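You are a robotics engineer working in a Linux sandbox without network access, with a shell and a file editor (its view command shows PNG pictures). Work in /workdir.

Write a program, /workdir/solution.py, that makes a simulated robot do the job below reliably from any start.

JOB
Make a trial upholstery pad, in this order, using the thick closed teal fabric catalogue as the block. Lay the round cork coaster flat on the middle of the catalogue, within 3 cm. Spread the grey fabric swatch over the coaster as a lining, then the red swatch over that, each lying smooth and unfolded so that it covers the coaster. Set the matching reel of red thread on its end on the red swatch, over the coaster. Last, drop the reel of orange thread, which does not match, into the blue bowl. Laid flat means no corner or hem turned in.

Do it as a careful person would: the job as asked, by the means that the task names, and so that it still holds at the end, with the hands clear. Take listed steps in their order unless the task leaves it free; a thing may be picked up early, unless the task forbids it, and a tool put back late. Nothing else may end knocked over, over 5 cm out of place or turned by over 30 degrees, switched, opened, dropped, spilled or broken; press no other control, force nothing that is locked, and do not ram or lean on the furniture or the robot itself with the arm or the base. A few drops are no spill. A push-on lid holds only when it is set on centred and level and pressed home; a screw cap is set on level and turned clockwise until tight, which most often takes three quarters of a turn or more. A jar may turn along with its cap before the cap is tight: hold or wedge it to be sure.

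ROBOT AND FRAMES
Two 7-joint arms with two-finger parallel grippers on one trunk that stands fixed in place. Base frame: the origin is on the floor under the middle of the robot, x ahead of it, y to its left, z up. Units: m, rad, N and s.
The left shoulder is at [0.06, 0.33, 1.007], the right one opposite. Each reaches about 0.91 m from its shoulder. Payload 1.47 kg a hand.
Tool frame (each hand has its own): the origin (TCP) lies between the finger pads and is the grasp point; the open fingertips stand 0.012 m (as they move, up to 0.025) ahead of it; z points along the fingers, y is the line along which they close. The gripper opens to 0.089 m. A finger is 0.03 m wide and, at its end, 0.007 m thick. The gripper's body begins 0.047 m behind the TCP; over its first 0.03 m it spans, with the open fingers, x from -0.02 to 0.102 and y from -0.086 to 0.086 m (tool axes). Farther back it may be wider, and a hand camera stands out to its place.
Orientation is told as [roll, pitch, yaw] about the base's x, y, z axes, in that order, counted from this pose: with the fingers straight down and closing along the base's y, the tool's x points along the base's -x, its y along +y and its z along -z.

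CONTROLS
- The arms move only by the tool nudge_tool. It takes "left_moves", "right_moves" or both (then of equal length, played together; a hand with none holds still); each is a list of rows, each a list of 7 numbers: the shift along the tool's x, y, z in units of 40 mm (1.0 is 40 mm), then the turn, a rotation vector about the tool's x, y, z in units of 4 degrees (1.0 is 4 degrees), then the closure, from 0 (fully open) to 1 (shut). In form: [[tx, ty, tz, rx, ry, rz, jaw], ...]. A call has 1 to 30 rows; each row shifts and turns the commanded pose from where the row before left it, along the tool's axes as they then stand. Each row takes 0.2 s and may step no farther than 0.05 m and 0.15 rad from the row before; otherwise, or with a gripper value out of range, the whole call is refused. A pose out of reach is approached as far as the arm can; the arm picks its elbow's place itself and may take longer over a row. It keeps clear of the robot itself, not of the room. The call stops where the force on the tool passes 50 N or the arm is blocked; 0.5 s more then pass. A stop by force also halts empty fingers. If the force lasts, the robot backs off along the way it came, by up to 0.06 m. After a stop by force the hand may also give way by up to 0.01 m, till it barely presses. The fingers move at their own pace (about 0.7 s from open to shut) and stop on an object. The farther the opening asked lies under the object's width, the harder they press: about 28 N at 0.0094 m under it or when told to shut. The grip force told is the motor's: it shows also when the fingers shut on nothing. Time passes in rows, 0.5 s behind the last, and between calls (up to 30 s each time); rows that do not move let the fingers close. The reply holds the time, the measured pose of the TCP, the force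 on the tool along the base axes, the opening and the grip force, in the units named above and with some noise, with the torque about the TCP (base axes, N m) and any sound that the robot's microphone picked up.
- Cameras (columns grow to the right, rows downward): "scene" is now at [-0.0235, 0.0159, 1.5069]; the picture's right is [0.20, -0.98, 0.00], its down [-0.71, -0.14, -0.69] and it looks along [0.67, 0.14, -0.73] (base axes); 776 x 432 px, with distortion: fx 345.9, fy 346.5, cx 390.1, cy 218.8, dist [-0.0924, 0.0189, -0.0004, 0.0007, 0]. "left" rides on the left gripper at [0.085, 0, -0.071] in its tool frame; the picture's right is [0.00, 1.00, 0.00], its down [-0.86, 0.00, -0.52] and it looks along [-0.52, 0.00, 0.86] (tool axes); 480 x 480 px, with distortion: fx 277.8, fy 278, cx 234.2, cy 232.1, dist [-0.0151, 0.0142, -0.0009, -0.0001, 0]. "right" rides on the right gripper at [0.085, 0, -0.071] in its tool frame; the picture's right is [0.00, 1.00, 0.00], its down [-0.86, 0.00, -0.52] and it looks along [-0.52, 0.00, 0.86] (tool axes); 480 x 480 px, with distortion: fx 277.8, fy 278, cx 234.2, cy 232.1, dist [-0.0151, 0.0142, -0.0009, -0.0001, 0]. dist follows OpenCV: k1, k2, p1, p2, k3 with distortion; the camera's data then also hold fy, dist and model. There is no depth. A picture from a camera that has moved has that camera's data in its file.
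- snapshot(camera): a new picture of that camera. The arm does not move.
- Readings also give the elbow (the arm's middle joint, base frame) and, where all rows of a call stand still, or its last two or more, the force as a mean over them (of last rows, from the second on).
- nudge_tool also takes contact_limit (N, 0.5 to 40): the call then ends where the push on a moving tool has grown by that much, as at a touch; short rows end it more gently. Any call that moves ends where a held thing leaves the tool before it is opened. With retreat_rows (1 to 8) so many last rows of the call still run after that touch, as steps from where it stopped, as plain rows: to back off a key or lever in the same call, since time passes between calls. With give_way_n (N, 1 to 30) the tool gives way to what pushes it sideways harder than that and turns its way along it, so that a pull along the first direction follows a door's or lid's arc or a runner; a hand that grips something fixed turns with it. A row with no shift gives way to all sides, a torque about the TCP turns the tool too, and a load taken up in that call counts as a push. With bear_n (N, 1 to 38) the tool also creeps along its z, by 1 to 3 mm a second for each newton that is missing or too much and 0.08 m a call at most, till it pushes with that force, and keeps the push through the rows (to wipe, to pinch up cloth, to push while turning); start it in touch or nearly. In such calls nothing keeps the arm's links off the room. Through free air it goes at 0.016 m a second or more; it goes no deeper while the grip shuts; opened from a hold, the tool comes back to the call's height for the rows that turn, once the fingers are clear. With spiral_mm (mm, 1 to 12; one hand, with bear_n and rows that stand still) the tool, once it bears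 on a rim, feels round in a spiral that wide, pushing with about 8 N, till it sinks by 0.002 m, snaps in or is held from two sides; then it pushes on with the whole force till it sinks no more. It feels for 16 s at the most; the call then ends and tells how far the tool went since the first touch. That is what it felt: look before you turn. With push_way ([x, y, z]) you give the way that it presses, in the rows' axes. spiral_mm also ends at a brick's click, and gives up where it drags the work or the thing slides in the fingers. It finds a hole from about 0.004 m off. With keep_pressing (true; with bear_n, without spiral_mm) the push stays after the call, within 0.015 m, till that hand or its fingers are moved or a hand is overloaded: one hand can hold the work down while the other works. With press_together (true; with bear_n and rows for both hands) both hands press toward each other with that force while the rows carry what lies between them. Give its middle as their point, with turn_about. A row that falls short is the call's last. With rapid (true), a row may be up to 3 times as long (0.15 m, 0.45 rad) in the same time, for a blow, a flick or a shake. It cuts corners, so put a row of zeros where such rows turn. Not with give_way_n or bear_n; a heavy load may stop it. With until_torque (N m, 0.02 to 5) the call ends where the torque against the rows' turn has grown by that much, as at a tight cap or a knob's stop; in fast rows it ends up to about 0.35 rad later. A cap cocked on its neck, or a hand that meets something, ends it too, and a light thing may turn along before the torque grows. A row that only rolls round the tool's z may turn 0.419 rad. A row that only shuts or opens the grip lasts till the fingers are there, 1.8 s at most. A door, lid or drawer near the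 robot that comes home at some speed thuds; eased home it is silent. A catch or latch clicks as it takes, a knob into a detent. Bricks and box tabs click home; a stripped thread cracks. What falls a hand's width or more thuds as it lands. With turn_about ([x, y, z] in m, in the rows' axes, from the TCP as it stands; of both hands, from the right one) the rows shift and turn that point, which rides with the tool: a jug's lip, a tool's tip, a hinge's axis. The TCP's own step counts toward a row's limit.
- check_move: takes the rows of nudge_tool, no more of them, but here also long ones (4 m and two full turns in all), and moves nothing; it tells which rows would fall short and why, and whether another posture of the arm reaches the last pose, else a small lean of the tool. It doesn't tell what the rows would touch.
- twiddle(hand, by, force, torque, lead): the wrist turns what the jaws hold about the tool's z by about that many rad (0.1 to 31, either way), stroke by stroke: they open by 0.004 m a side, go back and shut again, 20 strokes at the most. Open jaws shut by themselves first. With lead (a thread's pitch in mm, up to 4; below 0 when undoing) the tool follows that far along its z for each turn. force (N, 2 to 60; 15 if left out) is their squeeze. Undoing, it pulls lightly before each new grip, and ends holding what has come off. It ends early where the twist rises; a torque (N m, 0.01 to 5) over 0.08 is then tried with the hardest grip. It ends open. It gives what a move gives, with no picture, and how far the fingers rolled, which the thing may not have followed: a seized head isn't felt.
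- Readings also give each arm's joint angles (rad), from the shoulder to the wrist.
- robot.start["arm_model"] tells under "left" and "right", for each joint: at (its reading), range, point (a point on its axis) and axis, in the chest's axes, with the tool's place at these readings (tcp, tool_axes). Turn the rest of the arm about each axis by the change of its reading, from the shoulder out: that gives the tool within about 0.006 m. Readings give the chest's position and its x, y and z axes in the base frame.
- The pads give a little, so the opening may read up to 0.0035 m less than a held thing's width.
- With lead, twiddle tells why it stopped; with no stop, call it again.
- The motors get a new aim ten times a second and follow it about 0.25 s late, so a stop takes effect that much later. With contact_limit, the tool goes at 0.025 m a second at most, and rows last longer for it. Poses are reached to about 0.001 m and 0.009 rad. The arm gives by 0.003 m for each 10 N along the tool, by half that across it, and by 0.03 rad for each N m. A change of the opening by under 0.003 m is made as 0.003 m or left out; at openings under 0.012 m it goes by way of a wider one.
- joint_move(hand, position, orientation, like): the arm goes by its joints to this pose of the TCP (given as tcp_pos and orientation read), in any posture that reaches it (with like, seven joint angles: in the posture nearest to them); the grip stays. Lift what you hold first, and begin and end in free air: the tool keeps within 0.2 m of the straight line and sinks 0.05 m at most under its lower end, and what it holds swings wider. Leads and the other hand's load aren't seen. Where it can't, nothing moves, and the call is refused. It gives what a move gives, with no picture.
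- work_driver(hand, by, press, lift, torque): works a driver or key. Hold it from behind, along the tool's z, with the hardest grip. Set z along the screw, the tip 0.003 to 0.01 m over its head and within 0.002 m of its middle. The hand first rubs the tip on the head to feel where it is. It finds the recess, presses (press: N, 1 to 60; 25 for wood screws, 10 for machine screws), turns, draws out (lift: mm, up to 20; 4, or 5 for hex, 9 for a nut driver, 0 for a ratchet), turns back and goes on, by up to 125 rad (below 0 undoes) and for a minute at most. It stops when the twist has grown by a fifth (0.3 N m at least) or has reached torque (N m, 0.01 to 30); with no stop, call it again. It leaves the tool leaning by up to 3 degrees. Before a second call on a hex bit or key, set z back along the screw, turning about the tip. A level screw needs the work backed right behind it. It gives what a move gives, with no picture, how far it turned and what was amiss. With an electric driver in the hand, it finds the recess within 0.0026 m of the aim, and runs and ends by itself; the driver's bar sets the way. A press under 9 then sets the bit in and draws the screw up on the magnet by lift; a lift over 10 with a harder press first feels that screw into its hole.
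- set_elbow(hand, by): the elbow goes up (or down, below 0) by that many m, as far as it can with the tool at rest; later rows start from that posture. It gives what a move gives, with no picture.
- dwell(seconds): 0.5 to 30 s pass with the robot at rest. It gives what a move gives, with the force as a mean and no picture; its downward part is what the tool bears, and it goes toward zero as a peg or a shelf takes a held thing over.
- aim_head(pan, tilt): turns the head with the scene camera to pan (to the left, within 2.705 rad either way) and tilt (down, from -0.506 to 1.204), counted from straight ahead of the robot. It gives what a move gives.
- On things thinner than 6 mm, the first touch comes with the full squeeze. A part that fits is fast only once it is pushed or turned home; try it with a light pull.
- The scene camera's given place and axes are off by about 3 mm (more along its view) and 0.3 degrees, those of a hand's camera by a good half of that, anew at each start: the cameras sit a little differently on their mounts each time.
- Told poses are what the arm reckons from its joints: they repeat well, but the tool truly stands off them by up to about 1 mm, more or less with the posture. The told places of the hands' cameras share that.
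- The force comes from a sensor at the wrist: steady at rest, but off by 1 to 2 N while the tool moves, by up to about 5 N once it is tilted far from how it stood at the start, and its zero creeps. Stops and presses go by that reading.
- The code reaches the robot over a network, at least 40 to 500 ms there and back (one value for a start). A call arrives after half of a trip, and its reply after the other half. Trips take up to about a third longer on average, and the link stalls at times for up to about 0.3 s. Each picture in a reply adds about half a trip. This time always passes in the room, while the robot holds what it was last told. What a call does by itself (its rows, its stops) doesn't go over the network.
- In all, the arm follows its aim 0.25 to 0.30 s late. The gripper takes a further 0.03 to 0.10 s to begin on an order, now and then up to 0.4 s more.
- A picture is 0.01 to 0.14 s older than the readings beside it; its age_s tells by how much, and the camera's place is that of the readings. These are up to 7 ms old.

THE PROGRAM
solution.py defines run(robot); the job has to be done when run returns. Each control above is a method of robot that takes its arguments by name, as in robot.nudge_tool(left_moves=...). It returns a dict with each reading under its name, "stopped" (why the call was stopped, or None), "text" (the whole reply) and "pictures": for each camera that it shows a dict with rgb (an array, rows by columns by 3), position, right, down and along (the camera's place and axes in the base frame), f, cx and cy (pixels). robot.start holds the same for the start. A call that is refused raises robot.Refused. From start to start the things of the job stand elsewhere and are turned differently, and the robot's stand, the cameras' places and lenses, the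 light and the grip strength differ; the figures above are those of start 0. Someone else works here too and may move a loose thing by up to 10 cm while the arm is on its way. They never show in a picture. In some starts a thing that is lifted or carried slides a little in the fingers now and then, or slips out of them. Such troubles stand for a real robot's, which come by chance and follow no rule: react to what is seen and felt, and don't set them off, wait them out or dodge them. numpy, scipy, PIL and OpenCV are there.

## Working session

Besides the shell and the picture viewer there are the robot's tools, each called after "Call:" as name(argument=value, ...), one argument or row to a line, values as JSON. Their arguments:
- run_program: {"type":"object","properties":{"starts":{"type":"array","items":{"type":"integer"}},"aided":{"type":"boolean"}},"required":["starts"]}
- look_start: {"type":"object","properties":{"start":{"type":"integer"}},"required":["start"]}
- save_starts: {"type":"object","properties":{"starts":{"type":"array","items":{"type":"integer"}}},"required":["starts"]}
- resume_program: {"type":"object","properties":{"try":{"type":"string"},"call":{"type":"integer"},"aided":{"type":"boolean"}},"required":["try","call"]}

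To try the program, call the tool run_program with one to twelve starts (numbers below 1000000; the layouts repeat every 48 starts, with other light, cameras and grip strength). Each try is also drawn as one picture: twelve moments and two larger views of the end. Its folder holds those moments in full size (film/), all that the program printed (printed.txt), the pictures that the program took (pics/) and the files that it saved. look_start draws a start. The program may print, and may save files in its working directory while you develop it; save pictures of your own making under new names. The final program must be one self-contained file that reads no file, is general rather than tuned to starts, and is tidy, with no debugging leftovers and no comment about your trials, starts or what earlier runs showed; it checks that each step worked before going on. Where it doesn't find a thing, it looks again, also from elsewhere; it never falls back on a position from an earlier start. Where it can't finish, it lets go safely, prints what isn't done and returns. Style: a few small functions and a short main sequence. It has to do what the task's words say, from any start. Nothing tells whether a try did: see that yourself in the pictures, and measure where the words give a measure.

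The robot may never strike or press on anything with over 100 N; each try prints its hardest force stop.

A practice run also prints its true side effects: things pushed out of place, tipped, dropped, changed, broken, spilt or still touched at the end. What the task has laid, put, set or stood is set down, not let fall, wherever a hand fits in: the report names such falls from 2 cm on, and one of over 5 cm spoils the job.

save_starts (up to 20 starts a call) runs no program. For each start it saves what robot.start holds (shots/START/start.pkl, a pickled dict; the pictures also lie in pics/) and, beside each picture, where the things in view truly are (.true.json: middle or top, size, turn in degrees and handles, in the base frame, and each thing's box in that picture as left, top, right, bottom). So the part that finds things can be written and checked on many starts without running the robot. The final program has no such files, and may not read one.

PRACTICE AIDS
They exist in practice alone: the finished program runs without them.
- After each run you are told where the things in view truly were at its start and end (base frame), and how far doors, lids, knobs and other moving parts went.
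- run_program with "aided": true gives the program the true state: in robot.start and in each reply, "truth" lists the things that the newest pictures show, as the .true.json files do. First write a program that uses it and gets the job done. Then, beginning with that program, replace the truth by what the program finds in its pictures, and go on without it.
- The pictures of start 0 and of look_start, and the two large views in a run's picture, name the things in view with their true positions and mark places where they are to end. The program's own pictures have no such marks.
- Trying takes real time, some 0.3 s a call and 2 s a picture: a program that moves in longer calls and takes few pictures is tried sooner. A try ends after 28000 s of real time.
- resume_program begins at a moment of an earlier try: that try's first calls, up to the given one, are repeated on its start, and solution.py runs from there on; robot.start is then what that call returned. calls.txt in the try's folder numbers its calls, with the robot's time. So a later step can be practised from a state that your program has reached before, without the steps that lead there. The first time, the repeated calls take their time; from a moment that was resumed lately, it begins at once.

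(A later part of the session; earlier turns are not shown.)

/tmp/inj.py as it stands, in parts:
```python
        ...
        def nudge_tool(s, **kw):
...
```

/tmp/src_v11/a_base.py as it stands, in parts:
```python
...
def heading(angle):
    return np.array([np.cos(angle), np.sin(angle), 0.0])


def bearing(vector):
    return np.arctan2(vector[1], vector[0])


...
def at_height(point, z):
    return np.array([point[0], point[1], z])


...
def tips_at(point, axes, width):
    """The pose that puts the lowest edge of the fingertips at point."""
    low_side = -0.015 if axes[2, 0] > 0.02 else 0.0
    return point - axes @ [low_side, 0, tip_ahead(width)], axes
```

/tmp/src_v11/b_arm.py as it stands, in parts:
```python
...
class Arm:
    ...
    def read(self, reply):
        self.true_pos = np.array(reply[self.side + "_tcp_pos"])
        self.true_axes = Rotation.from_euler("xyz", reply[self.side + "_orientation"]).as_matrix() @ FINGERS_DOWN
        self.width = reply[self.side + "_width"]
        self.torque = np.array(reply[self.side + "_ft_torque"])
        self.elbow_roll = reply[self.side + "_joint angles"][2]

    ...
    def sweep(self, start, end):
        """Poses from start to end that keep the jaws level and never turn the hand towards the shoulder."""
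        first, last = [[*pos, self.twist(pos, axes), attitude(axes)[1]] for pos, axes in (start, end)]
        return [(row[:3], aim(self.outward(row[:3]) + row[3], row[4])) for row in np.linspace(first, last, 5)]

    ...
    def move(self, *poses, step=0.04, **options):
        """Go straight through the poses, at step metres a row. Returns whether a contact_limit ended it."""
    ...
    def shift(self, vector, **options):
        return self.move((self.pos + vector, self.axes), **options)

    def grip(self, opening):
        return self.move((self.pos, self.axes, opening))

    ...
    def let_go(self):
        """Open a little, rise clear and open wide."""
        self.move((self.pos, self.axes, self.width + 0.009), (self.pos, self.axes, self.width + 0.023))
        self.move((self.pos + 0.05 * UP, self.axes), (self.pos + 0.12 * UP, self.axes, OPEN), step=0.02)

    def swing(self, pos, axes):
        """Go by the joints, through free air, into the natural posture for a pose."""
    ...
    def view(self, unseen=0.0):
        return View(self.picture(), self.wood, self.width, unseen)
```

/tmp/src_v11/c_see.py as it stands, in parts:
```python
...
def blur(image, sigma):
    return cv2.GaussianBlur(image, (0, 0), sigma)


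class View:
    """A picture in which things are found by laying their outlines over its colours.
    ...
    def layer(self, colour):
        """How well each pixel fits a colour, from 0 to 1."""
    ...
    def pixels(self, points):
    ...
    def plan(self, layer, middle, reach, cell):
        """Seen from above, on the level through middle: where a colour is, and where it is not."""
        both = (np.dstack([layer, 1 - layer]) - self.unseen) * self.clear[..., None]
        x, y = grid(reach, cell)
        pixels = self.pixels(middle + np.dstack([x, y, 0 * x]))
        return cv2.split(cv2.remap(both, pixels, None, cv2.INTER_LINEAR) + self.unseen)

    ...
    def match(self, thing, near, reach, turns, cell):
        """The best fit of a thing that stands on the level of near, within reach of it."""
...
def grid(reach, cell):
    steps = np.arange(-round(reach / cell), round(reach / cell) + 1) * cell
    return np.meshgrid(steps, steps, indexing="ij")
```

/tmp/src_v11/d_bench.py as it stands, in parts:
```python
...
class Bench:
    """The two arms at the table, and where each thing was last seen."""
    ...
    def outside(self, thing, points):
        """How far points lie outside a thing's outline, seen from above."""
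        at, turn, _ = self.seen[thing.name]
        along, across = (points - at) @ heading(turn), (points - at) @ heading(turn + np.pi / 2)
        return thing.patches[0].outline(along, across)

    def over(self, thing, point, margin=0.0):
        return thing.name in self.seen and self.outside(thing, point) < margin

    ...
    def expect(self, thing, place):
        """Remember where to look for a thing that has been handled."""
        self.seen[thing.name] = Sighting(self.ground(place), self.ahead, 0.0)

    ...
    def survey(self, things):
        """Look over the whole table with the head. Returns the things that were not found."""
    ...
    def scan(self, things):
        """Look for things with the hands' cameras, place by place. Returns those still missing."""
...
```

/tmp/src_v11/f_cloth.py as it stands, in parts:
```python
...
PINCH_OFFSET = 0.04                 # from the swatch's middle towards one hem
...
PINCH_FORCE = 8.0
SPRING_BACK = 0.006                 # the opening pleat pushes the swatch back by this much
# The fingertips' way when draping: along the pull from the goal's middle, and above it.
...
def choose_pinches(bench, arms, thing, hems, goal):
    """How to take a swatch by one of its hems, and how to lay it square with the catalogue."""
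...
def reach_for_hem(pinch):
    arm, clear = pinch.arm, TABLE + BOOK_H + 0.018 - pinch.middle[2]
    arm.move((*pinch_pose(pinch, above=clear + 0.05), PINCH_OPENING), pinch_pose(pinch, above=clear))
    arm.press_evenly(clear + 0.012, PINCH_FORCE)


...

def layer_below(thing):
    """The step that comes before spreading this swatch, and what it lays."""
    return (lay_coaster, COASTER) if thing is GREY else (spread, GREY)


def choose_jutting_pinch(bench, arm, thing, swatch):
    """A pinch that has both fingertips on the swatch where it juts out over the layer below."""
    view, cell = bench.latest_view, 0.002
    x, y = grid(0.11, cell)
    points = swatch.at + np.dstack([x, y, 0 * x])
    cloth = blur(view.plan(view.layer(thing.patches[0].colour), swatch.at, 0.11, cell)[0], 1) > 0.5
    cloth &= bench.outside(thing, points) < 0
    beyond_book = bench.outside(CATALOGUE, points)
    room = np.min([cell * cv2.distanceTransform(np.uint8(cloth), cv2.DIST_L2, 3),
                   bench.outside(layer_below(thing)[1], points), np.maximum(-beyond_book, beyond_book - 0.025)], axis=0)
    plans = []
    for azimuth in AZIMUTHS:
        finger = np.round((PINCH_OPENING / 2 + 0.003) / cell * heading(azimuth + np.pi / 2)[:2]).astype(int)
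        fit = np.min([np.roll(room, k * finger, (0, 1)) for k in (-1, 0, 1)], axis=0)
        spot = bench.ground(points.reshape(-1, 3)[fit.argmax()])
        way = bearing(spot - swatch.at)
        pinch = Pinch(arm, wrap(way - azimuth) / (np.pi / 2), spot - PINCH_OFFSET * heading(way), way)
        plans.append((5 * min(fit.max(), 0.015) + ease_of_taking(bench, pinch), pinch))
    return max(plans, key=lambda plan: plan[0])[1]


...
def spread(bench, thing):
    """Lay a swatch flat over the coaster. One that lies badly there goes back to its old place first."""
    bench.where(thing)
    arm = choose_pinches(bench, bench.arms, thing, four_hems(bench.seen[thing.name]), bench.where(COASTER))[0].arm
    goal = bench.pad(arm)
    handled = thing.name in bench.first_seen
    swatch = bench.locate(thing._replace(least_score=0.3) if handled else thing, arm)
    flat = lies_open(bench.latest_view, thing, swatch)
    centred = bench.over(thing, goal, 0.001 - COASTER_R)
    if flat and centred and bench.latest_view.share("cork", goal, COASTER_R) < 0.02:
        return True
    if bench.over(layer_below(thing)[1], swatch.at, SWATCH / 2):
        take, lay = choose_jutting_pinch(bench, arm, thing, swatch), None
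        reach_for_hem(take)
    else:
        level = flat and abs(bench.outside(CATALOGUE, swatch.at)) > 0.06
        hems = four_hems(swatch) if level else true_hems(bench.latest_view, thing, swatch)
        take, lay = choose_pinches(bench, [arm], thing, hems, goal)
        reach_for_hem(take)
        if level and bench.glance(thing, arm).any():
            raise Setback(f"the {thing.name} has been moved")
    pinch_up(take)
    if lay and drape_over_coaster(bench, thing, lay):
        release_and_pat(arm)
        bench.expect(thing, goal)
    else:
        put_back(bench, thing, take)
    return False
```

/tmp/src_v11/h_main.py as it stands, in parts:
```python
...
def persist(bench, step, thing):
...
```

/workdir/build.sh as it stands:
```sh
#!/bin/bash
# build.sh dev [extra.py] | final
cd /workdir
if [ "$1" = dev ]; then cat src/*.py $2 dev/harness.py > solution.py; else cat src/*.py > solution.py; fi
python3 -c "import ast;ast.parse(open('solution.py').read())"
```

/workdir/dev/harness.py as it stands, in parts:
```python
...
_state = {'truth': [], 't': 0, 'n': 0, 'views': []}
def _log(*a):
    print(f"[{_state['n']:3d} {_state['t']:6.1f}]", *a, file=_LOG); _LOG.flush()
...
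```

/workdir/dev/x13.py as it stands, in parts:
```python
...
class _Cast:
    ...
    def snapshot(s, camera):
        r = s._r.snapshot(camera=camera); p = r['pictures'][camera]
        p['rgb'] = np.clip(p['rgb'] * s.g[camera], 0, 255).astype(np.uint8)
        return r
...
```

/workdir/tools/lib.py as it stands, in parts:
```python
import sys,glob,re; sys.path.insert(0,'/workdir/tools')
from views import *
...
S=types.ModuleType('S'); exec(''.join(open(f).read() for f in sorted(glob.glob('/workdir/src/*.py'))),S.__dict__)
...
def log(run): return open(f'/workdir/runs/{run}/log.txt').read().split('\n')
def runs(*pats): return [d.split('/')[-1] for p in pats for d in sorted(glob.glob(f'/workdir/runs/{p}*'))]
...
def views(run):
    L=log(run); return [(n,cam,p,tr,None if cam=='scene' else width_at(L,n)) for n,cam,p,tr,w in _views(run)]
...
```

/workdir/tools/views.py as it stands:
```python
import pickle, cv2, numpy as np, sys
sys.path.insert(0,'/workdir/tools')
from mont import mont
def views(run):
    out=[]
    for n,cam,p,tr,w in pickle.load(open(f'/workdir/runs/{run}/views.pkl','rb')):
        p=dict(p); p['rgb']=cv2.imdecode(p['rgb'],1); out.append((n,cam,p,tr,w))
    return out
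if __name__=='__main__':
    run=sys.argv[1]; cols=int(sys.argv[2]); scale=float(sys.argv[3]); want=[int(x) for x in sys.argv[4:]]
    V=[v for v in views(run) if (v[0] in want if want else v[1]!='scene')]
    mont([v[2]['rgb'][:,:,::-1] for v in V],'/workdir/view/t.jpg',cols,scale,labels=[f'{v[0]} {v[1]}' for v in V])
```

View /workdir/view/t.jpg

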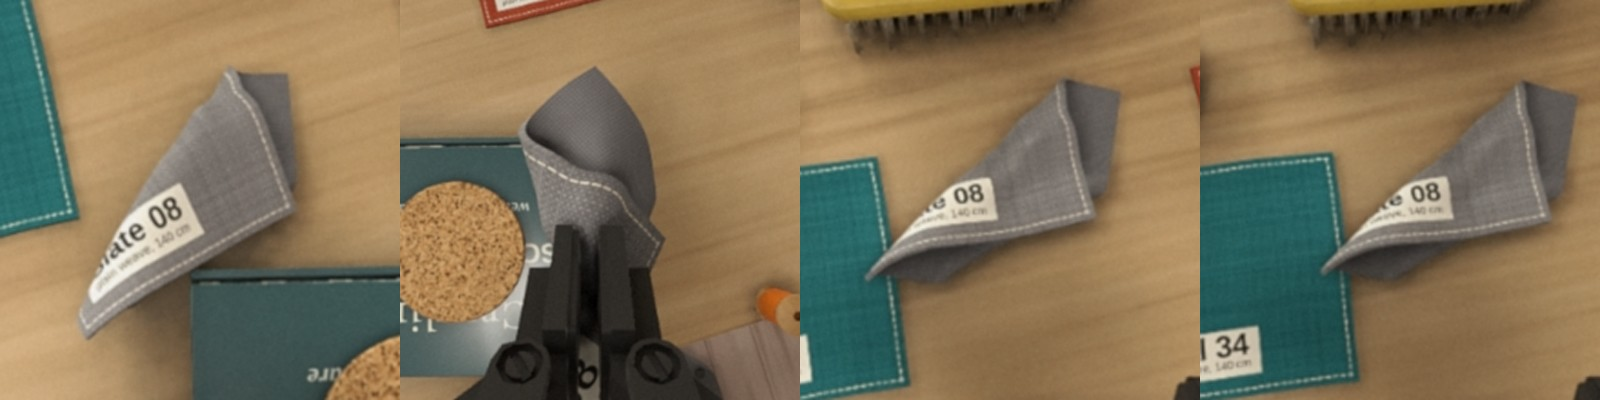

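```bash
cd /workdir && python3 - <<'E'
p='src/f_cloth.py'; s=open(p).read()
s=s.replace('''def layer_below(thing):''','''def cloth_plan(bench, thing, swatch):
    """A grid of points around a swatch, and which of them show its cloth."""
    x, y = grid(0.11, CELL)
    points = swatch.at + np.dstack([x, y, 0 * x])
    colour, _ = bench.latest_view.plan(bench.latest_view.layer(thing.patches[0].colour), swatch.at, 0.11, CELL)
    patches = cv2.connectedComponents(np.uint8(blur(colour, 1) > 0.5))[1]
    return points, patches == 1 + np.bincount(patches[bench.outside(thing, points) < 0], minlength=2)[1:].argmax()


def loose_corners(cloth):
    """Hem-like holds at the corners of a doubled-up swatch, the better the farther they are from its fold."""
    corners = cv2.approxPolyDP(cv2.convexHull(np.float32(cloth[:, :2])), 0.005, True)[:, 0]
    corners = np.array([at_height(corner, cloth[0, 2]) for corner in corners])
    sides = corners - np.roll(corners, 1, axis=0)
    lengths = norm(sides, axis=1)
    sides /= lengths[:, None]
    from_fold = norm(np.cross(corners - corners[lengths.argmax()], sides[lengths.argmax()]), axis=1)
    ways = [bearing(way) for way in sides - np.roll(sides, -1, axis=0)]
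    return [Sighting(corner - (PINCH_OFFSET + 0.027) * heading(way), way, distance / SWATCH)
            for corner, way, distance in zip(corners, ways, from_fold)]


def layer_below(thing):''')
s=s.replace('''    view, cell = bench.latest_view, 0.002
    x, y = grid(0.11, cell)
    points = swatch.at + np.dstack([x, y, 0 * x])
    cloth = blur(view.plan(view.layer(thing.patches[0].colour), swatch.at, 0.11, cell)[0], 1) > 0.5
''','''    points, cloth = cloth_plan(bench, thing, swatch)
''')
s=s.replace("[cell * cv2.distanceTransform","[CELL * cv2.distanceTransform").replace("0.003) / cell * heading","0.003) / CELL * heading")
s=s.replace('''SPRING_BACK = ''','''CELL = 0.002
SPRING_BACK = ''')
s=s.replace('''    if bench.over(layer_below(thing)[1], swatch.at, SWATCH / 2):
        take, lay = choose_jutting_pinch(bench, arm, thing, swatch), None
        reach_for_hem(take)
''','''    points, cloth = cloth_plan(bench, thing, swatch)
    if bench.over(layer_below(thing)[1], swatch.at, SWATCH / 2):
        take, lay = choose_jutting_pinch(bench, arm, thing, swatch), None
        reach_for_hem(take)
    elif not flat and cloth.sum() * CELL ** 2 < 0.7 * SWATCH ** 2:
        _log('CORNERS', round(cloth.sum() * CELL ** 2 / SWATCH ** 2, 2), [(c.at + 0.067 * heading(c.turn), round(c.score, 2)) for c in loose_corners(points[cloth])])
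        take, lay = choose_pinches(bench, [arm], thing, loose_corners(points[cloth]), goal)[0], None
        _log('TAKE', take.middle + 0.067 * heading(take.way), np.degrees(take.way))
        bench.creases.append(take.middle + PINCH_OFFSET * heading(take.way))
        reach_for_hem(take)
''')
open(p,'w').write(s)
E
cat > dev/x14.py <<'E'
def _experiment(robot):
    bench = Bench(robot)
    for arm in bench.arms:
        if arm.pos[2] < 1.0: arm.let_go()
    bench.scan(bench.survey([CATALOGUE, COASTER, RED, RED_REEL, ORANGE_REEL, BOWL]))
    bench.first_seen[GREY.name] = Sighting(np.array([0.796, 0.089, 0.75]), 0, 1)
    bench.expect(GREY, [0.75, 0.13])
    persist(bench, spread, GREY)
def _verdict(robot): pass
E
./build.sh dev dev/x14.py; cat tools/story.sh
```

```text
#!/bin/bash
# story.sh RUN [from-call] [lines]
grep "SEE\|>>\|<<\|!!\|VERD" /workdir/runs/$1/log.txt | grep -v "SEE catal\|>> lies_open" | uniq | awk -v f=${2:-0} '{n=substr($0,2,3)+0; if(n>=f) print}' | sed -E 's/^\[ *([0-9]+) +[0-9.]+\]/\1/; s/ F \[.*!!/ !!/; s/centre=//; s/lies_open=/o/; s/top_z=/t/' | cut -c1-135 | head -${3:-60}
```

Call:
resume_program(
  try="083_start277",
  call=84,
  aided=true,
)

```text
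start 277: the program ran to its end; ended at 176 s after 6 calls; force stops 0; side effects: none; picture: runs/084_start277/film.png
truly, at the start (base frame, m): coaster middle [0.626, 0.381, 0.753], turned 128.0 degrees; fabric catalogue middle [0.562, 0.062, 0.764], turned 74.0 degrees; fabric swatch middle [0.796, 0.089, 0.751], its own corners [[0.729, 0.153, 0.751], [0.733, 0.024, 0.751], [0.862, 0.026, 0.751], [0.858, 0.155, 0.751]], 100% lying open; coaster top [0.626, 0.381, 0.756], turned 128.0 degrees; fabric swatch middle [0.796, -0.071, 0.751], its own corners [[0.734, -0.003, 0.752], [0.728, -0.132, 0.751], [0.857, -0.139, 0.751], [0.863, -0.01, 0.751]], 100% lying open; thread spool middle [0.702, -0.259, 0.771], turned 39.0 degrees; thread spool middle [0.453, -0.156, 0.771], turned 18.0 degrees; slop bowl middle [0.599, -0.47, 0.793], turned -110.0 degrees; fabric catalogue cover middle [0.559, 0.063, 0.776], turned to -0.0 degrees (shut 0.0, open 178.0)
truly, at the end (base frame, m): coaster middle [0.565, 0.061, 0.781], turned 151.0 degrees; fabric catalogue middle [0.562, 0.062, 0.764], turned 74.0 degrees; fabric swatch middle [0.711, 0.128, 0.766], its own corners [[0.658, 0.201, 0.785], [0.693, 0.081, 0.761], [0.764, 0.062, 0.751], [0.733, 0.133, 0.751]], 46% lying open; coaster top [0.565, 0.061, 0.784], turned 151.0 degrees; fabric swatch middle [0.796, -0.071, 0.751], its own corners [[0.734, -0.003, 0.752], [0.728, -0.132, 0.751], [0.857, -0.139, 0.751], [0.863, -0.01, 0.751]], 100% lying open; thread spool middle [0.702, -0.259, 0.771], turned 39.0 degrees; thread spool middle [0.453, -0.156, 0.771], turned 18.0 degrees; slop bowl middle [0.599, -0.47, 0.793], turned -110.0 degrees
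truly, parts that move: fabric catalogue cover turns from 0 (shut) to 178 (open) degrees: -0 at the start, -0 to -0 on the way, -0 at the end; sewing drawer slides from 0 (shut) to 320 (open) mm: 0 at the start, 0 to 0 on the way, 0 at the end; sticky lint roll turns from 0 (shut) to 360 (open) degrees: -0 at the start, -0 to -0 on the way, -0 at the end; dial turns from 0 (shut) to 355 (open) degrees: 0 at the start, 0 to 0 on the way, 0 at the end
n.py", line 462, in ground
    return at_height(point, TABLE + BOOK_H * self.over(CATALOGUE, point))
                                             ~~~~~~~~~^^^^^^^^^^^^^^^^^^
  File "solution.py", line 458, in over
    return thing.name in self.seen and self.outside(thing, point) < margin
                                       ~~~~~~~~~~~~^^^^^^^^^^^^^^
  File "solution.py", line 454, in outside
    along, across = (points - at) @ heading(turn), (points - at) @ heading(turn + np.pi / 2)
                     ~~~~~~~^~~~
ValueError: operands could not be broadcast together with shapes (2,) (3,)
```

```bash
cd /workdir && sed -i 's/bench.expect(GREY, \[0.75, 0.13\])/bench.expect(GREY, np.array([0.72, 0.13, 0.75]))/' dev/x14.py && sed -i 's/"SEE\\|>>/"CORNERS\\|TAKE\\|SEE\\|>>/' tools/story.sh && ./build.sh dev dev/x14.py
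```

```text
(no output)
```

Call:
resume_program(
  try="083_start277",
  call=84,
  aided=true,
)

```text
start 277: the program ran to its end; ended at 947 s after 381 calls; force stops 0; side effects: lint roller tipped; lint roller was pushed out of place; picture: runs/085_start277/film.png
truly, at the start (base frame, m): coaster middle [0.626, 0.381, 0.753], turned 128.0 degrees; fabric catalogue middle [0.562, 0.062, 0.764], turned 74.0 degrees; fabric swatch middle [0.796, 0.089, 0.751], its own corners [[0.729, 0.153, 0.751], [0.733, 0.024, 0.751], [0.862, 0.026, 0.751], [0.858, 0.155, 0.751]], 100% lying open; coaster top [0.626, 0.381, 0.756], turned 128.0 degrees; fabric swatch middle [0.796, -0.071, 0.751], its own corners [[0.734, -0.003, 0.752], [0.728, -0.132, 0.751], [0.857, -0.139, 0.751], [0.863, -0.01, 0.751]], 100% lying open; thread spool middle [0.702, -0.259, 0.771], turned 39.0 degrees; thread spool middle [0.453, -0.156, 0.771], turned 18.0 degrees; slop bowl middle [0.599, -0.47, 0.793], turned -110.0 degrees; fabric catalogue cover middle [0.559, 0.063, 0.776], turned to -0.0 degrees (shut 0.0, open 178.0)
truly, at the end (base frame, m): coaster middle [0.565, 0.061, 0.781], turned 151.0 degrees; fabric catalogue middle [0.562, 0.062, 0.764], turned 74.0 degrees; fabric swatch middle [0.746, 0.129, 0.762], its own corners [[0.759, 0.086, 0.782], [0.739, 0.096, 0.754], [0.797, 0.127, 0.759], [0.739, 0.152, 0.778]], 30% lying open; coaster top [0.565, 0.061, 0.784], turned 151.0 degrees; fabric swatch middle [0.796, -0.071, 0.751], its own corners [[0.734, -0.003, 0.752], [0.728, -0.132, 0.751], [0.857, -0.139, 0.751], [0.863, -0.01, 0.751]], 100% lying open; thread spool middle [0.702, -0.259, 0.771], turned 39.0 degrees; thread spool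 middle [0.453, -0.156, 0.771], turned 18.0 degrees; slop bowl middle [0.599, -0.47, 0.793], turned -110.0 degrees; sticky lint roll middle [0.964, 0.28, 0.776], turned to -0.5 degrees (shut 0.0, open 360.0); lint roller middle [0.951, 0.332, 0.776], turned -77.0 degrees; fabric swatch middle [0.796, 0.249, 0.751], its own corners [[0.736, 0.32, 0.751], [0.726, 0.19, 0.751], [0.855, 0.179, 0.751], [0.865, 0.308, 0.752]], 100% lying open; scrubbing brush middle [0.94, 0.103, 0.792], turned -94.0 degrees; fabric swatch middle [0.796, 0.409, 0.751], its own corners [[0.728, 0.472, 0.751], [0.734, 0.342, 0.751], [0.863, 0.347, 0.751], [0.857, 0.476, 0.751]], 100% lying open; sponge middle [1.08, 0.13, 0.766]; dial middle [1.05, -0.02, 0.798], turned to 0.0 degrees (shut 0.0, open 355.0); kitchen timer middle [1.05, -0.02, 0.767], turned -90.0 degrees
truly, parts that move: fabric catalogue cover turns from 0 (shut) to 178 (open) degrees: -0 at the start, -0 to -0 on the way, -0 at the end; sewing drawer slides from 0 (shut) to 320 (open) mm: 0 at the start, 0 to 0 on the way, 0 at the end; sticky lint roll turns from 0 (shut) to 360 (open) degrees: -0 at the start, -0.5 to 0.1 on the way, -0.5 at the end; dial turns from 0 (shut) to 355 (open) degrees: 0 at the start, 0 to 0 on the way, 0 at the end; spray bottle trigger turns from 0 (shut) to 20 (open) degrees: -0 at the start, -0 to -0 on the way, -0 at the end
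Traceback (most recent call last):
  File "solution.py", line 1257, in run
    try: globals().get('_experiment', _run)(_Spy(robot))
         ~~~~~~~~~~~~~~~~~~~~~~~~~~~~~~~~~~^^^^^^^^^^^^^
  File "solution.py", line 1178, in _experiment
    persist(bench, spread, GREY)
    ~~~~~~~^^^^^^^^^^^^^^^^^^^^^
  File "solution.py", line 1230, in wrapped
    try: out = fn(*a, **k)
               ~~^^^^^^^^^
  File "solution.py", line 1156, in persist
    raise Trouble(f"the {thing.name} does not come to its place")
<run_path>.Trouble: the grey swatch does not come to its place
```

```bash
cd /workdir; grep "CORNERS\|TAKE\|SEE grey\|RAISED [prd]" runs/085_start277/log.txt | uniq | grep -v persist | sed -E 's/^\[ *([0-9]+) +[0-9.]+\]/\1/; s/np.float[0-9]*//g; s/array//g; s/centre=//' | cut -c1-120 | head -50; cat > tools/cl.py <<'E'
"""cl.py RUN...: crops around the swatch in each overhead view"""
import sys; sys.path.insert(0,'/workdir/tools')
from lib import *
T=[]
for run in runs(*sys.argv[1:]):
    L=log(run); ns={}
    for i,l in enumerate(L):
        if '>> lies_open' in l:
            m=re.match(r'\[\s*(\d+).*SEE \w+ swatch \S+ \S+ \[([^\]]*)\].*?(?:lies_open=([\d.]+)|$)',L[i-1])
            if m: ns[int(m[1])]=(np.array(m[2].split(),float),m[3])
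    for n,cam,p,tr,w in views(run):
        if n in ns:
            at,o=ns[n]; v=S.View(p,np.array([0.18,-0.3,5.1]),w); x,y=S.grid(0.11,0.11/75)
            im=cv2.remap(np.ascontiguousarray(p['rgb'][...,::-1]),v.pixels(at+np.dstack([-x,-y,0*x])),None,cv2.INTER_CUBIC)
            cv2.putText(im,f'{run[9:]} {n} {o}',(2,12),0,0.4,(0,255,255),1); T.append(im)
while len(T)%9: T.append(np.zeros_like(T[0]))
cv2.imwrite('/workdir/view/t.jpg',np.vstack([np.hstack(T[i:i+9]) for i in range(0,len(T),9)]),[1,90])
E
python3 tools/cl.py 085
```

```text
13 SEE grey swatch 0.39 ok [0.746 0.147 0.75 ] 14 err [35. 19.] [0.711, 0.128, 0.766] lies_open=0.46 top_z=0.789
13 CORNERS 0.45 [(([0.764, 0.068, 0.75 ]), (0.2)), (([0.774, 0.095, 0.75 ]), (0.0)), (([0.686, 0.201, 0.75 ]), (0.0)), (
13 TAKE [0.696 0.083 0.75 ] -134.49524452279974
48 SEE grey swatch 0.36 ok [0.801 0.104 0.75 ] 8 err [37. 19.] [0.764, 0.085, 0.758] lies_open=0.47 top_z=0.775
48 CORNERS 0.43 [(([0.815, 0.018, 0.75 ]), (0.5)), (([0.827, 0.048, 0.75 ]), (0.62)), (([0.769, 0.126, 0.75 ]), (0.28)),
48 TAKE [0.815 0.018 0.75 ] -66.80143042763285
71 SEE grey swatch 0.38 ok [0.802 0.118 0.75 ] 15 err [35. 24.] [0.767, 0.094, 0.759] lies_open=0.46 top_z=0.779
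71 CORNERS 0.41 [(([0.826, 0.044, 0.75 ]), (0.51)), (([0.834, 0.074, 0.75 ]), (0.64)), (([0.748, 0.152, 0.75 ]), (0.18))
71 TAKE [0.748 0.152 0.75 ] 53.41447530185871
92 SEE grey swatch 0.37 ok [0.827 0.058 0.75 ] -51 err [-26. -24.] [0.853, 0.082, 0.756] lies_open=0.47 top_z=0.765
94 SEE grey swatch 0.38 ok [0.89  0.102 0.75 ] 7 err [37. 20.] [0.853, 0.082, 0.756] lies_open=0.47 top_z=0.765
96 SEE grey swatch 0.39 ok [0.889 0.102 0.75 ] 7 err [36. 20.] [0.853, 0.082, 0.756] lies_open=0.47 top_z=0.765
96 CORNERS 0.44 [(([0.905, 0.023, 0.75 ]), (0.21)), (([0.916, 0.052, 0.75 ]), (0.0)), (([0.825, 0.168, 0.75 ]), (0.0)), 
96 TAKE [0.874 0.023 0.75 ] -101.5992958701673
117 SEE grey swatch 0.38 ok [0.808 0.114 0.75 ] 24 err [29. 31.] [0.779, 0.083, 0.756] lies_open=0.47 top_z=0.766
117 CORNERS 0.42 [(([0.845, 0.036, 0.75 ]), (0.23)), (([0.85 , 0.068, 0.75 ]), (0.0)), (([0.726, 0.154, 0.75 ]), (0.0)),
117 TAKE [0.737 0.1   0.75 ] -159.27237406651315
146 SEE grey swatch 0.40 ok [0.816 0.086 0.75 ] 27 err [26. 31.] [0.79, 0.055, 0.757] lies_open=0.44 top_z=0.77
146 CORNERS 0.41 [(([0.862, 0.019, 0.75 ]), (0.2)), (([0.862, 0.049, 0.75 ]), (0.0)), (([0.746, 0.119, 0.75 ]), (0.0)), 
146 TAKE [0.862 0.049 0.75 ] 29.445595167119727
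171 SEE grey swatch 0.39 ok [0.829 0.15  0.75 ] 18 err [32. 27.] [0.797, 0.123, 0.756] lies_open=0.46 top_z=0.771
173 SEE grey swatch 0.39 ok [0.827 0.15  0.75 ] 18 err [30. 27.] [0.797, 0.123, 0.756] lies_open=0.46 top_z=0.771
173 CORNERS 0.42 [(([0.859, 0.068, 0.75 ]), (0.2)), (([0.863, 0.1  , 0.75 ]), (0.0)), (([0.771, 0.186, 0.75 ]), (0.0)), 
173 TAKE [0.787 0.074 0.75 ] -126.1917529354094
194 SEE grey swatch 0.38 ok [0.789 0.124 0.75 ] 32 err [22. 36.] [0.767, 0.088, 0.756] lies_open=0.45 top_z=0.771
194 CORNERS 0.42 [(([0.845, 0.054, 0.75 ]), (0.19)), (([0.836, 0.086, 0.75 ]), (0.0)), (([0.716, 0.148, 0.75 ]), (0.0)),
194 TAKE [0.725 0.098 0.75 ] -148.1013903993828
226 SEE grey swatch 0.38 ok [0.784 0.01  0.75 ] -12 err [ -0. -41.] [0.784, 0.051, 0.756] lies_open=0.46 top_z=0.769
228 SEE grey swatch 0.38 ok [0.784 0.011 0.75 ] -13 err [ -0. -40.] [0.784, 0.051, 0.756] lies_open=0.46 top_z=0.769
228 CORNERS 0.42 [(([0.869, 0.034, 0.75 ]), (0.19)), (([0.854, 0.064, 0.75 ]), (0.0)), (([0.724, 0.097, 0.75 ]), (0.0)),
228 TAKE [0.724 0.097 0.75 ] 90.64431120928649
253 SEE grey swatch 0.35 ok [0.82  0.054 0.75 ] -41 err [-20. -32.] [0.84, 0.086, 0.757] lies_open=0.45 top_z=0.767
255 SEE grey swatch 0.37 ok [0.871 0.114 0.75 ] 22 err [31. 28.] [0.84, 0.086, 0.757] lies_open=0.45 top_z=0.767
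257 SEE grey swatch 0.36 ok [0.87  0.114 0.75 ] 22 err [30. 28.] [0.84, 0.086, 0.757] lies_open=0.45 top_z=0.767
257 CORNERS 0.43 [(([0.904, 0.03 , 0.75 ]), (0.22)), (([0.91 , 0.062, 0.75 ]), (0.0)), (([0.824, 0.138, 0.75 ]), (0.0)),
257 TAKE [0.828 0.048 0.75 ] -128.37972871570682
278 SEE grey swatch 0.37 ok [0.76  0.044 0.75 ] -35 err [-14. -37.] [0.774, 0.081, 0.756] lies_open=0.46 top_z=0.766
280 SEE grey swatch 0.38 ok [0.757 0.046 0.75 ] -36 err [-17. -34.] [0.774, 0.081, 0.756] lies_open=0.46 top_z=0.766
280 CORNERS 0.44 [(([0.847, 0.036, 0.75 ]), (0.2)), (([0.845, 0.068, 0.75 ]), (0.0)), (([0.729, 0.145, 0.75 ]), (0.0)), 
280 TAKE [0.713 0.145 0.75 ] 143.34963827211507
303 SEE grey swatch 0.26 ok [0.751 0.184 0.75 ] -49 err [ 5. 55.] [0.746, 0.129, 0.762] lies_open=0.3 top_z=0.785
303 SEE grey swatch 0.26 NO [0.751 0.184 0.75 ] -49 err [ 5. 55.] [0.746, 0.129, 0.762] lies_open=0.3 top_z=0.785
307 SEE grey swatch 0.44 ok [0.334 0.171 0.75 ] 1 err [-412.   42.] [0.746, 0.129, 0.762] lies_open=0.3 top_z=0.785
310 SEE grey swatch 0.19 ok [0.156 0.282 0.75 ] -8 err [-590.  153.] [0.746, 0.129, 0.762] lies_open=0.3 top_z=0.785
310 SEE grey swatch 0.30 NO [0.118 0.311 0.75 ] -20 err [-628.  182.] [0.746, 0.129, 0.762] lies_open=0.3 top_z=0.785
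312 SEE grey swatch 0.21 ok [0.284 0.327 0.75 ] 1 err [-462.  198.] [0.746, 0.129, 0.762] lies_open=0.3 top_z=0.785
312 SEE grey swatch 0.21 NO [0.284 0.327 0.75 ] 1 err [-462.  198.] [0.746, 0.129, 0.762] lies_open=0.3 top_z=0.785
314 SEE grey swatch 0.34 ok [0.968 0.312 0.75 ] -15 err [172.  63.] [0.796, 0.249, 0.751] lies_open=1.0 top_z=0.752
316 SEE grey swatch 0.39 ok [0.957 0.302 0.75 ] -2 err [161.  53.] [0.796, 0.249, 0.751] lies_open=1.0 top_z=0.752
316 CORNERS 0.44 [(([0.933, 0.412, 0.75 ]), (0.14)), (([0.911, 0.412, 0.75 ]), (0.31)), (([0.895, 0.354, 0.75 ]), (0.43)
```

View /workdir/view/t.jpg

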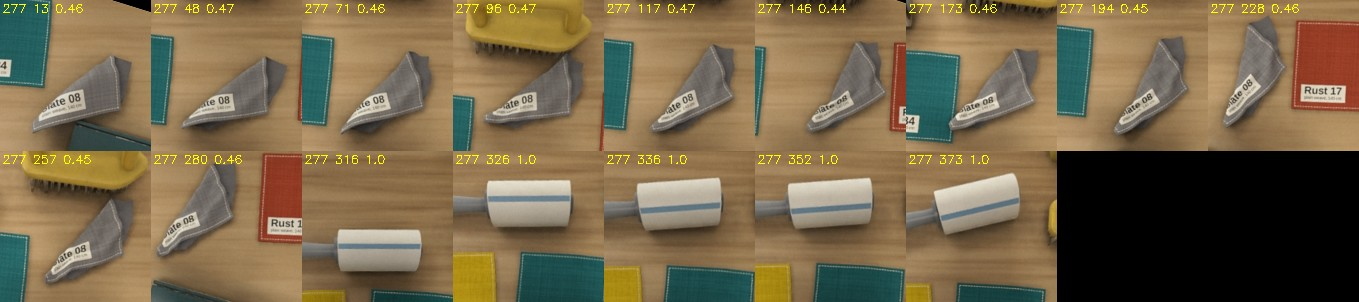

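```bash
cd /workdir && grep -B1 ">> peel_off" runs/085_start277/log.txt | grep nudge | sed 's/ q \[[^]]*\] el [0-9.]*//' | cut -c1-80; echo typical; cat runs/081*/log.txt | grep -A1 ">> pinch_up" | grep nudge | awk '{for(i=1;i<=NF;i++) if($i=="w") printf "%s ", $(i+1)}'; echo; ls runs/085_start277/film | head -20; cat tools/hang3.py | head -30
```

```text
[ 21  211.0]   nudge l [0.715 0.102 0.782] w 0.0044 F [-0.3 -1.4  8.2] {'bear_n'
[ 54  277.9]   nudge l [0.803 0.041 0.78 ] w 0.003 F [-0.6  0.3  7.9] {'bear_n':
[ 75  323.2]   nudge l [0.733 0.133 0.78 ] w 0.0037 F [-0.8  0.5  8.5] {'bear_n'
[100  373.7]   nudge l [0.856 0.056 0.781] w 0.0033 F [-0.5 -0.6  7.7] {'bear_n'
[129  434.6]   nudge l [0.762 0.112 0.781] w 0.0037 F [-1.5  0.7  8.1] {'bear_n'
[152  477.9]   nudge l [0.818 0.043 0.781] w 0.0052 F [-1.2 -0.4  8. ] {'bear_n'
[177  533.9]   nudge l [0.804 0.097 0.781] w 0.0059 F [-0.7  0.2  7.7] {'bear_n'
[207  591.4]   nudge l [0.747 0.113 0.781] w 0.003 F [-0.3 -0.9  8.1] {'bear_n':
[236  647.4]   nudge l [0.725 0.071 0.781] w 0.003 F [0.9 0.7 8.6] {'bear_n': 8.
[261  697.7]   nudge l [0.844 0.071 0.781] w 0.0044 F [ 0.1 -0.9  8.1] {'bear_n'
[286  753.9]   nudge l [0.734 0.127 0.781] w 0.0019 F [-1.4  0.5  8.5] {'bear_n'
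typical
0.002 0.002 0.002 0.002 0.0025 0.0029 0.0021 0.0021 0.0019 0.0023 0.0035 0.0032 0.0024 0.002 0.0022 0.0022 0.0036 0.0031 0.0028 0.0025 0.0023 0.0027 
00_166s.png
01_185s.png
02_224s.png
03_267s.png
04_317s.png
05_377s.png
06_443s.png
07_524s.png
08_616s.png
09_721s.png
10_833s.png
11_947s.png
import sys; sys.path.insert(0,'/workdir/tools')
from lib import *
import pickle,collections
rows=pickle.load(open('/tmp/hang2.pkl','rb'))
G=collections.defaultdict(list)
for r in rows:
    h=r['h']
    if h['run'][:3]<'023': continue
    G[(h['thing'][:3].replace('coa','gre'),int(r['side']),int(r['idx'][0]),int(r['idx'][1]))].append(r)
np.set_printoptions(precision=0)
for k,v in sorted(G.items()):
    ch=np.array([r['chord'] for r in v]); sc=np.array([r['h']['drapes'][0] for r in v if r['h']['drapes']])*100
    w=np.array([r['h']['w'] for r in v])*1e4
    print(k,len(v),''.join(sorted(set(r['h']['arm'] for r in v))),'chord',np.percentile(ch,[0,10,50,90]),'score',np.percentile(sc,[0,10,50,90]),'w',np.percentile(w,[0,10,50,90]))
    c=np.array([r['c'] for r in v]); print('      mean',*c.mean(0),' sd',*c.std(0))
```

```bash
cd /workdir && cat > dev/x15.py <<'E'
def _show(robot, tag):
    robot.snapshot(camera='scene')
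    for t in _state['truth']:
        if t['name'] == 'fabric swatch' and t['lies_open'] < 0.995: _log('SHOW', tag, t['centre'], t['lies_open'], t['own_corners'])
def _experiment(robot):
    bench = Bench(robot); arm = bench.left
    tip, mid = np.array([0.658, 0.201, 0.785]), np.array([0.711, 0.128, 0.766])
    way = bearing(tip - mid)
    axes = aim(way - np.pi, 0.0)
    spot = at_height(tip - 0.004 * heading(way), 0.768)
    pos, axes = tips_at(spot, axes, 0.0)
    arm.move(*arm.sweep((arm.pos, arm.axes), (pos + 0.08 * UP, axes)))
    arm.move((pos + 0.05 * UP, axes, 0.04), (pos, axes), step=0.01)
    robot.snapshot(camera='left')
    arm.grip(0)
    arm.shift(0.2 * UP, step=0.02)
    robot.aim_head(pan=bearing(tip), tilt=0.7)
    _show(robot, 'hang')
    side = bench.right
    ax = aim(rad(80), rad(75))
    side.swing(np.array([0.6, -0.05, 0.93]), ax)
    robot.snapshot(camera='right')
    _show(robot, 'hang')
    z = [0.0] * 6 + [1.0]
    for _ in range(2):
        robot.nudge_tool(left_moves=[[0, 1.5, 0, 0, 0, 0, 1.0], [0, -3.0, 0, 0, 0, 0, 1.0], [0, 3.0, 0, 0, 0, 0, 1.0], [0, -3.0, 0, 0, 0, 0, 1.0], [0, 1.5, 0, 0, 0, 0, 1.0], z], rapid=True)
        robot.snapshot(camera='right')
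        _show(robot, 'shaken')
def _verdict(robot): pass
E
./build.sh dev dev/x15.py
```

```text
(no output)
```

Call:
resume_program(
  try="083_start277",
  call=84,
  aided=true,
)

```text
start 277: the program ran to its end; ended at 190 s after 16 calls; force stops 0; side effects: swatch is still touched; picture: runs/086_start277/film.png
truly, at the start (base frame, m): coaster middle [0.626, 0.381, 0.753], turned 128.0 degrees; fabric catalogue middle [0.562, 0.062, 0.764], turned 74.0 degrees; fabric swatch middle [0.796, 0.089, 0.751], its own corners [[0.729, 0.153, 0.751], [0.733, 0.024, 0.751], [0.862, 0.026, 0.751], [0.858, 0.155, 0.751]], 100% lying open; coaster top [0.626, 0.381, 0.756], turned 128.0 degrees; fabric swatch middle [0.796, -0.071, 0.751], its own corners [[0.734, -0.003, 0.752], [0.728, -0.132, 0.751], [0.857, -0.139, 0.751], [0.863, -0.01, 0.751]], 100% lying open; thread spool middle [0.702, -0.259, 0.771], turned 39.0 degrees; thread spool middle [0.453, -0.156, 0.771], turned 18.0 degrees; slop bowl middle [0.599, -0.47, 0.793], turned -110.0 degrees; fabric catalogue cover middle [0.559, 0.063, 0.776], turned to -0.0 degrees (shut 0.0, open 178.0)
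truly, at the end (base frame, m): coaster middle [0.565, 0.061, 0.781], turned 151.0 degrees; fabric catalogue middle [0.562, 0.062, 0.764], turned 74.0 degrees; fabric swatch middle [0.687, 0.167, 0.923], its own corners [[0.659, 0.2, 0.991], [0.636, 0.183, 0.902], [0.713, 0.118, 0.851], [0.693, 0.23, 0.896]], 35% lying open; coaster top [0.565, 0.061, 0.784], turned 151.0 degrees; fabric swatch middle [0.796, -0.071, 0.751], its own corners [[0.734, -0.003, 0.752], [0.728, -0.132, 0.751], [0.857, -0.139, 0.751], [0.863, -0.01, 0.751]], 100% lying open; thread spool middle [0.702, -0.259, 0.771], turned 39.0 degrees; thread spool middle [0.453, -0.156, 0.771], turned 18.0 degrees; slop bowl middle [0.599, -0.47, 0.793], turned -110.0 degrees; fabric catalogue cover middle [0.559, 0.063, 0.776], turned to -0.0 degrees (shut 0.0, open 178.0); fabric swatch middle [0.796, 0.249, 0.751], its own corners [[0.736, 0.32, 0.751], [0.726, 0.19, 0.751], [0.855, 0.179, 0.751], [0.865, 0.308, 0.752]], 100% lying open; spare sofa leg middle [0.8, -0.26, 0.879], turned -86.0 degrees; sewing drawer middle [0.67, 0.047, 0.637], slid to 0.0 (shut 0.0, open 0.32); sticky lint roll middle [0.913, 0.3, 0.776], turned to -0.0 degrees (shut 0.0, open 360.0); fabric swatch middle [0.796, 0.409, 0.751], its own corners [[0.728, 0.472, 0.751], [0.734, 0.342, 0.751], [0.863, 0.347, 0.751], [0.857, 0.476, 0.751]], 100% lying open; lid middle [0.94, -0.1, 0.839], turned -90.0 degrees; scrubbing brush middle [0.94, 0.103, 0.792], turned -94.0 degrees
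truly, parts that move: fabric catalogue cover turns from 0 (shut) to 178 (open) degrees: -0 at the start, -0 to -0 on the way, -0 at the end; sewing drawer slides from 0 (shut) to 320 (open) mm: 0 at the start, 0 to 0 on the way, 0 at the end; dial turns from 0 (shut) to 355 (open) degrees: 0 at the start, 0 to 0 on the way, 0 at the end; sticky lint roll turns from 0 (shut) to 360 (open) degrees: -0 at the start, -0 to -0 on the way, -0 at the end
```

```bash
cd /workdir; diff -r /tmp/src_v11 src | head -150; grep SHOW runs/086_start277/log.txt | head -20; ls runs | tail -20
```

```text
diff -r /tmp/src_v11/f_cloth.py src/f_cloth.py
8a9
> CELL = 0.002
131a133,154
> def cloth_plan(bench, thing, swatch):
>     """A grid of points around a swatch, and which of them show its cloth."""
>     x, y = grid(0.11, CELL)
>     points = swatch.at + np.dstack([x, y, 0 * x])
>     colour, _ = bench.latest_view.plan(bench.latest_view.layer(thing.patches[0].colour), swatch.at, 0.11, CELL)
>     patches = cv2.connectedComponents(np.uint8(blur(colour, 1) > 0.5))[1]
>     return points, patches == 1 + np.bincount(patches[bench.outside(thing, points) < 0], minlength=2)[1:].argmax()
> 
> 
> def loose_corners(cloth):
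>     """Hem-like holds at the corners of a doubled-up swatch, the better the farther they are from its fold."""
>     corners = cv2.approxPolyDP(cv2.convexHull(np.float32(cloth[:, :2])), 0.005, True)[:, 0]
>     corners = np.array([at_height(corner, cloth[0, 2]) for corner in corners])
>     sides = corners - np.roll(corners, 1, axis=0)
>     lengths = norm(sides, axis=1)
>     sides /= lengths[:, None]
>     from_fold = norm(np.cross(corners - corners[lengths.argmax()], sides[lengths.argmax()]), axis=1)
>     ways = [bearing(way) for way in sides - np.roll(sides, -1, axis=0)]
>     return [Sighting(corner - (PINCH_OFFSET + 0.027) * heading(way), way, distance / SWATCH)
>             for corner, way, distance in zip(corners, ways, from_fold)]
> 
> 
139,142c162
<     view, cell = bench.latest_view, 0.002
<     x, y = grid(0.11, cell)
<     points = swatch.at + np.dstack([x, y, 0 * x])
<     cloth = blur(view.plan(view.layer(thing.patches[0].colour), swatch.at, 0.11, cell)[0], 1) > 0.5
---
>     points, cloth = cloth_plan(bench, thing, swatch)
145c165
<     room = np.min([cell * cv2.distanceTransform(np.uint8(cloth), cv2.DIST_L2, 3),
---
>     room = np.min([CELL * cv2.distanceTransform(np.uint8(cloth), cv2.DIST_L2, 3),
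149c169
<         finger = np.round((PINCH_OPENING / 2 + 0.003) / cell * heading(azimuth + np.pi / 2)[:2]).astype(int)
---
>         finger = np.round((PINCH_OPENING / 2 + 0.003) / CELL * heading(azimuth + np.pi / 2)[:2]).astype(int)
178a199
>     points, cloth = cloth_plan(bench, thing, swatch)
180a202,207
>         reach_for_hem(take)
>     elif not flat and cloth.sum() * CELL ** 2 < 0.7 * SWATCH ** 2:
>         _log('CORNERS', round(cloth.sum() * CELL ** 2 / SWATCH ** 2, 2), [(c.at + 0.067 * heading(c.turn), round(c.score, 2)) for c in loose_corners(points[cloth])])
>         take, lay = choose_pinches(bench, [arm], thing, loose_corners(points[cloth]), goal)[0], None
>         _log('TAKE', take.middle + 0.067 * heading(take.way), np.degrees(take.way))
>         bench.creases.append(take.middle + PINCH_OFFSET * heading(take.way))
[  7  177.8] SHOW hang [0.679, 0.16, 0.924] 0.29 [[0.658, 0.2, 0.991], [0.635, 0.179, 0.902], [0.695, 0.104, 0.854], [0.704, 0.222, 0.896]]
[ 10  181.8] SHOW hang [0.678, 0.162, 0.924] 0.28 [[0.658, 0.2, 0.991], [0.633, 0.182, 0.904], [0.691, 0.108, 0.853], [0.704, 0.224, 0.899]]
[ 13  185.3] SHOW shaken [0.685, 0.168, 0.924] 0.35 [[0.658, 0.2, 0.991], [0.631, 0.193, 0.907], [0.701, 0.121, 0.848], [0.716, 0.23, 0.905]]
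[ 16  188.9] SHOW shaken [0.681, 0.166, 0.923] 0.33 [[0.659, 0.2, 0.991], [0.635, 0.2, 0.908], [0.689, 0.115, 0.848], [0.709, 0.223, 0.896]]
081_start5009
081_start5010
081_start5011
081_start5012
082_start269
083_start276
083_start277
083_start278
083_start279
083_start280
083_start281
083_start282
083_start283
083_start284
083_start285
083_start286
083_start287
084_start277
085_start277
086_start277
```

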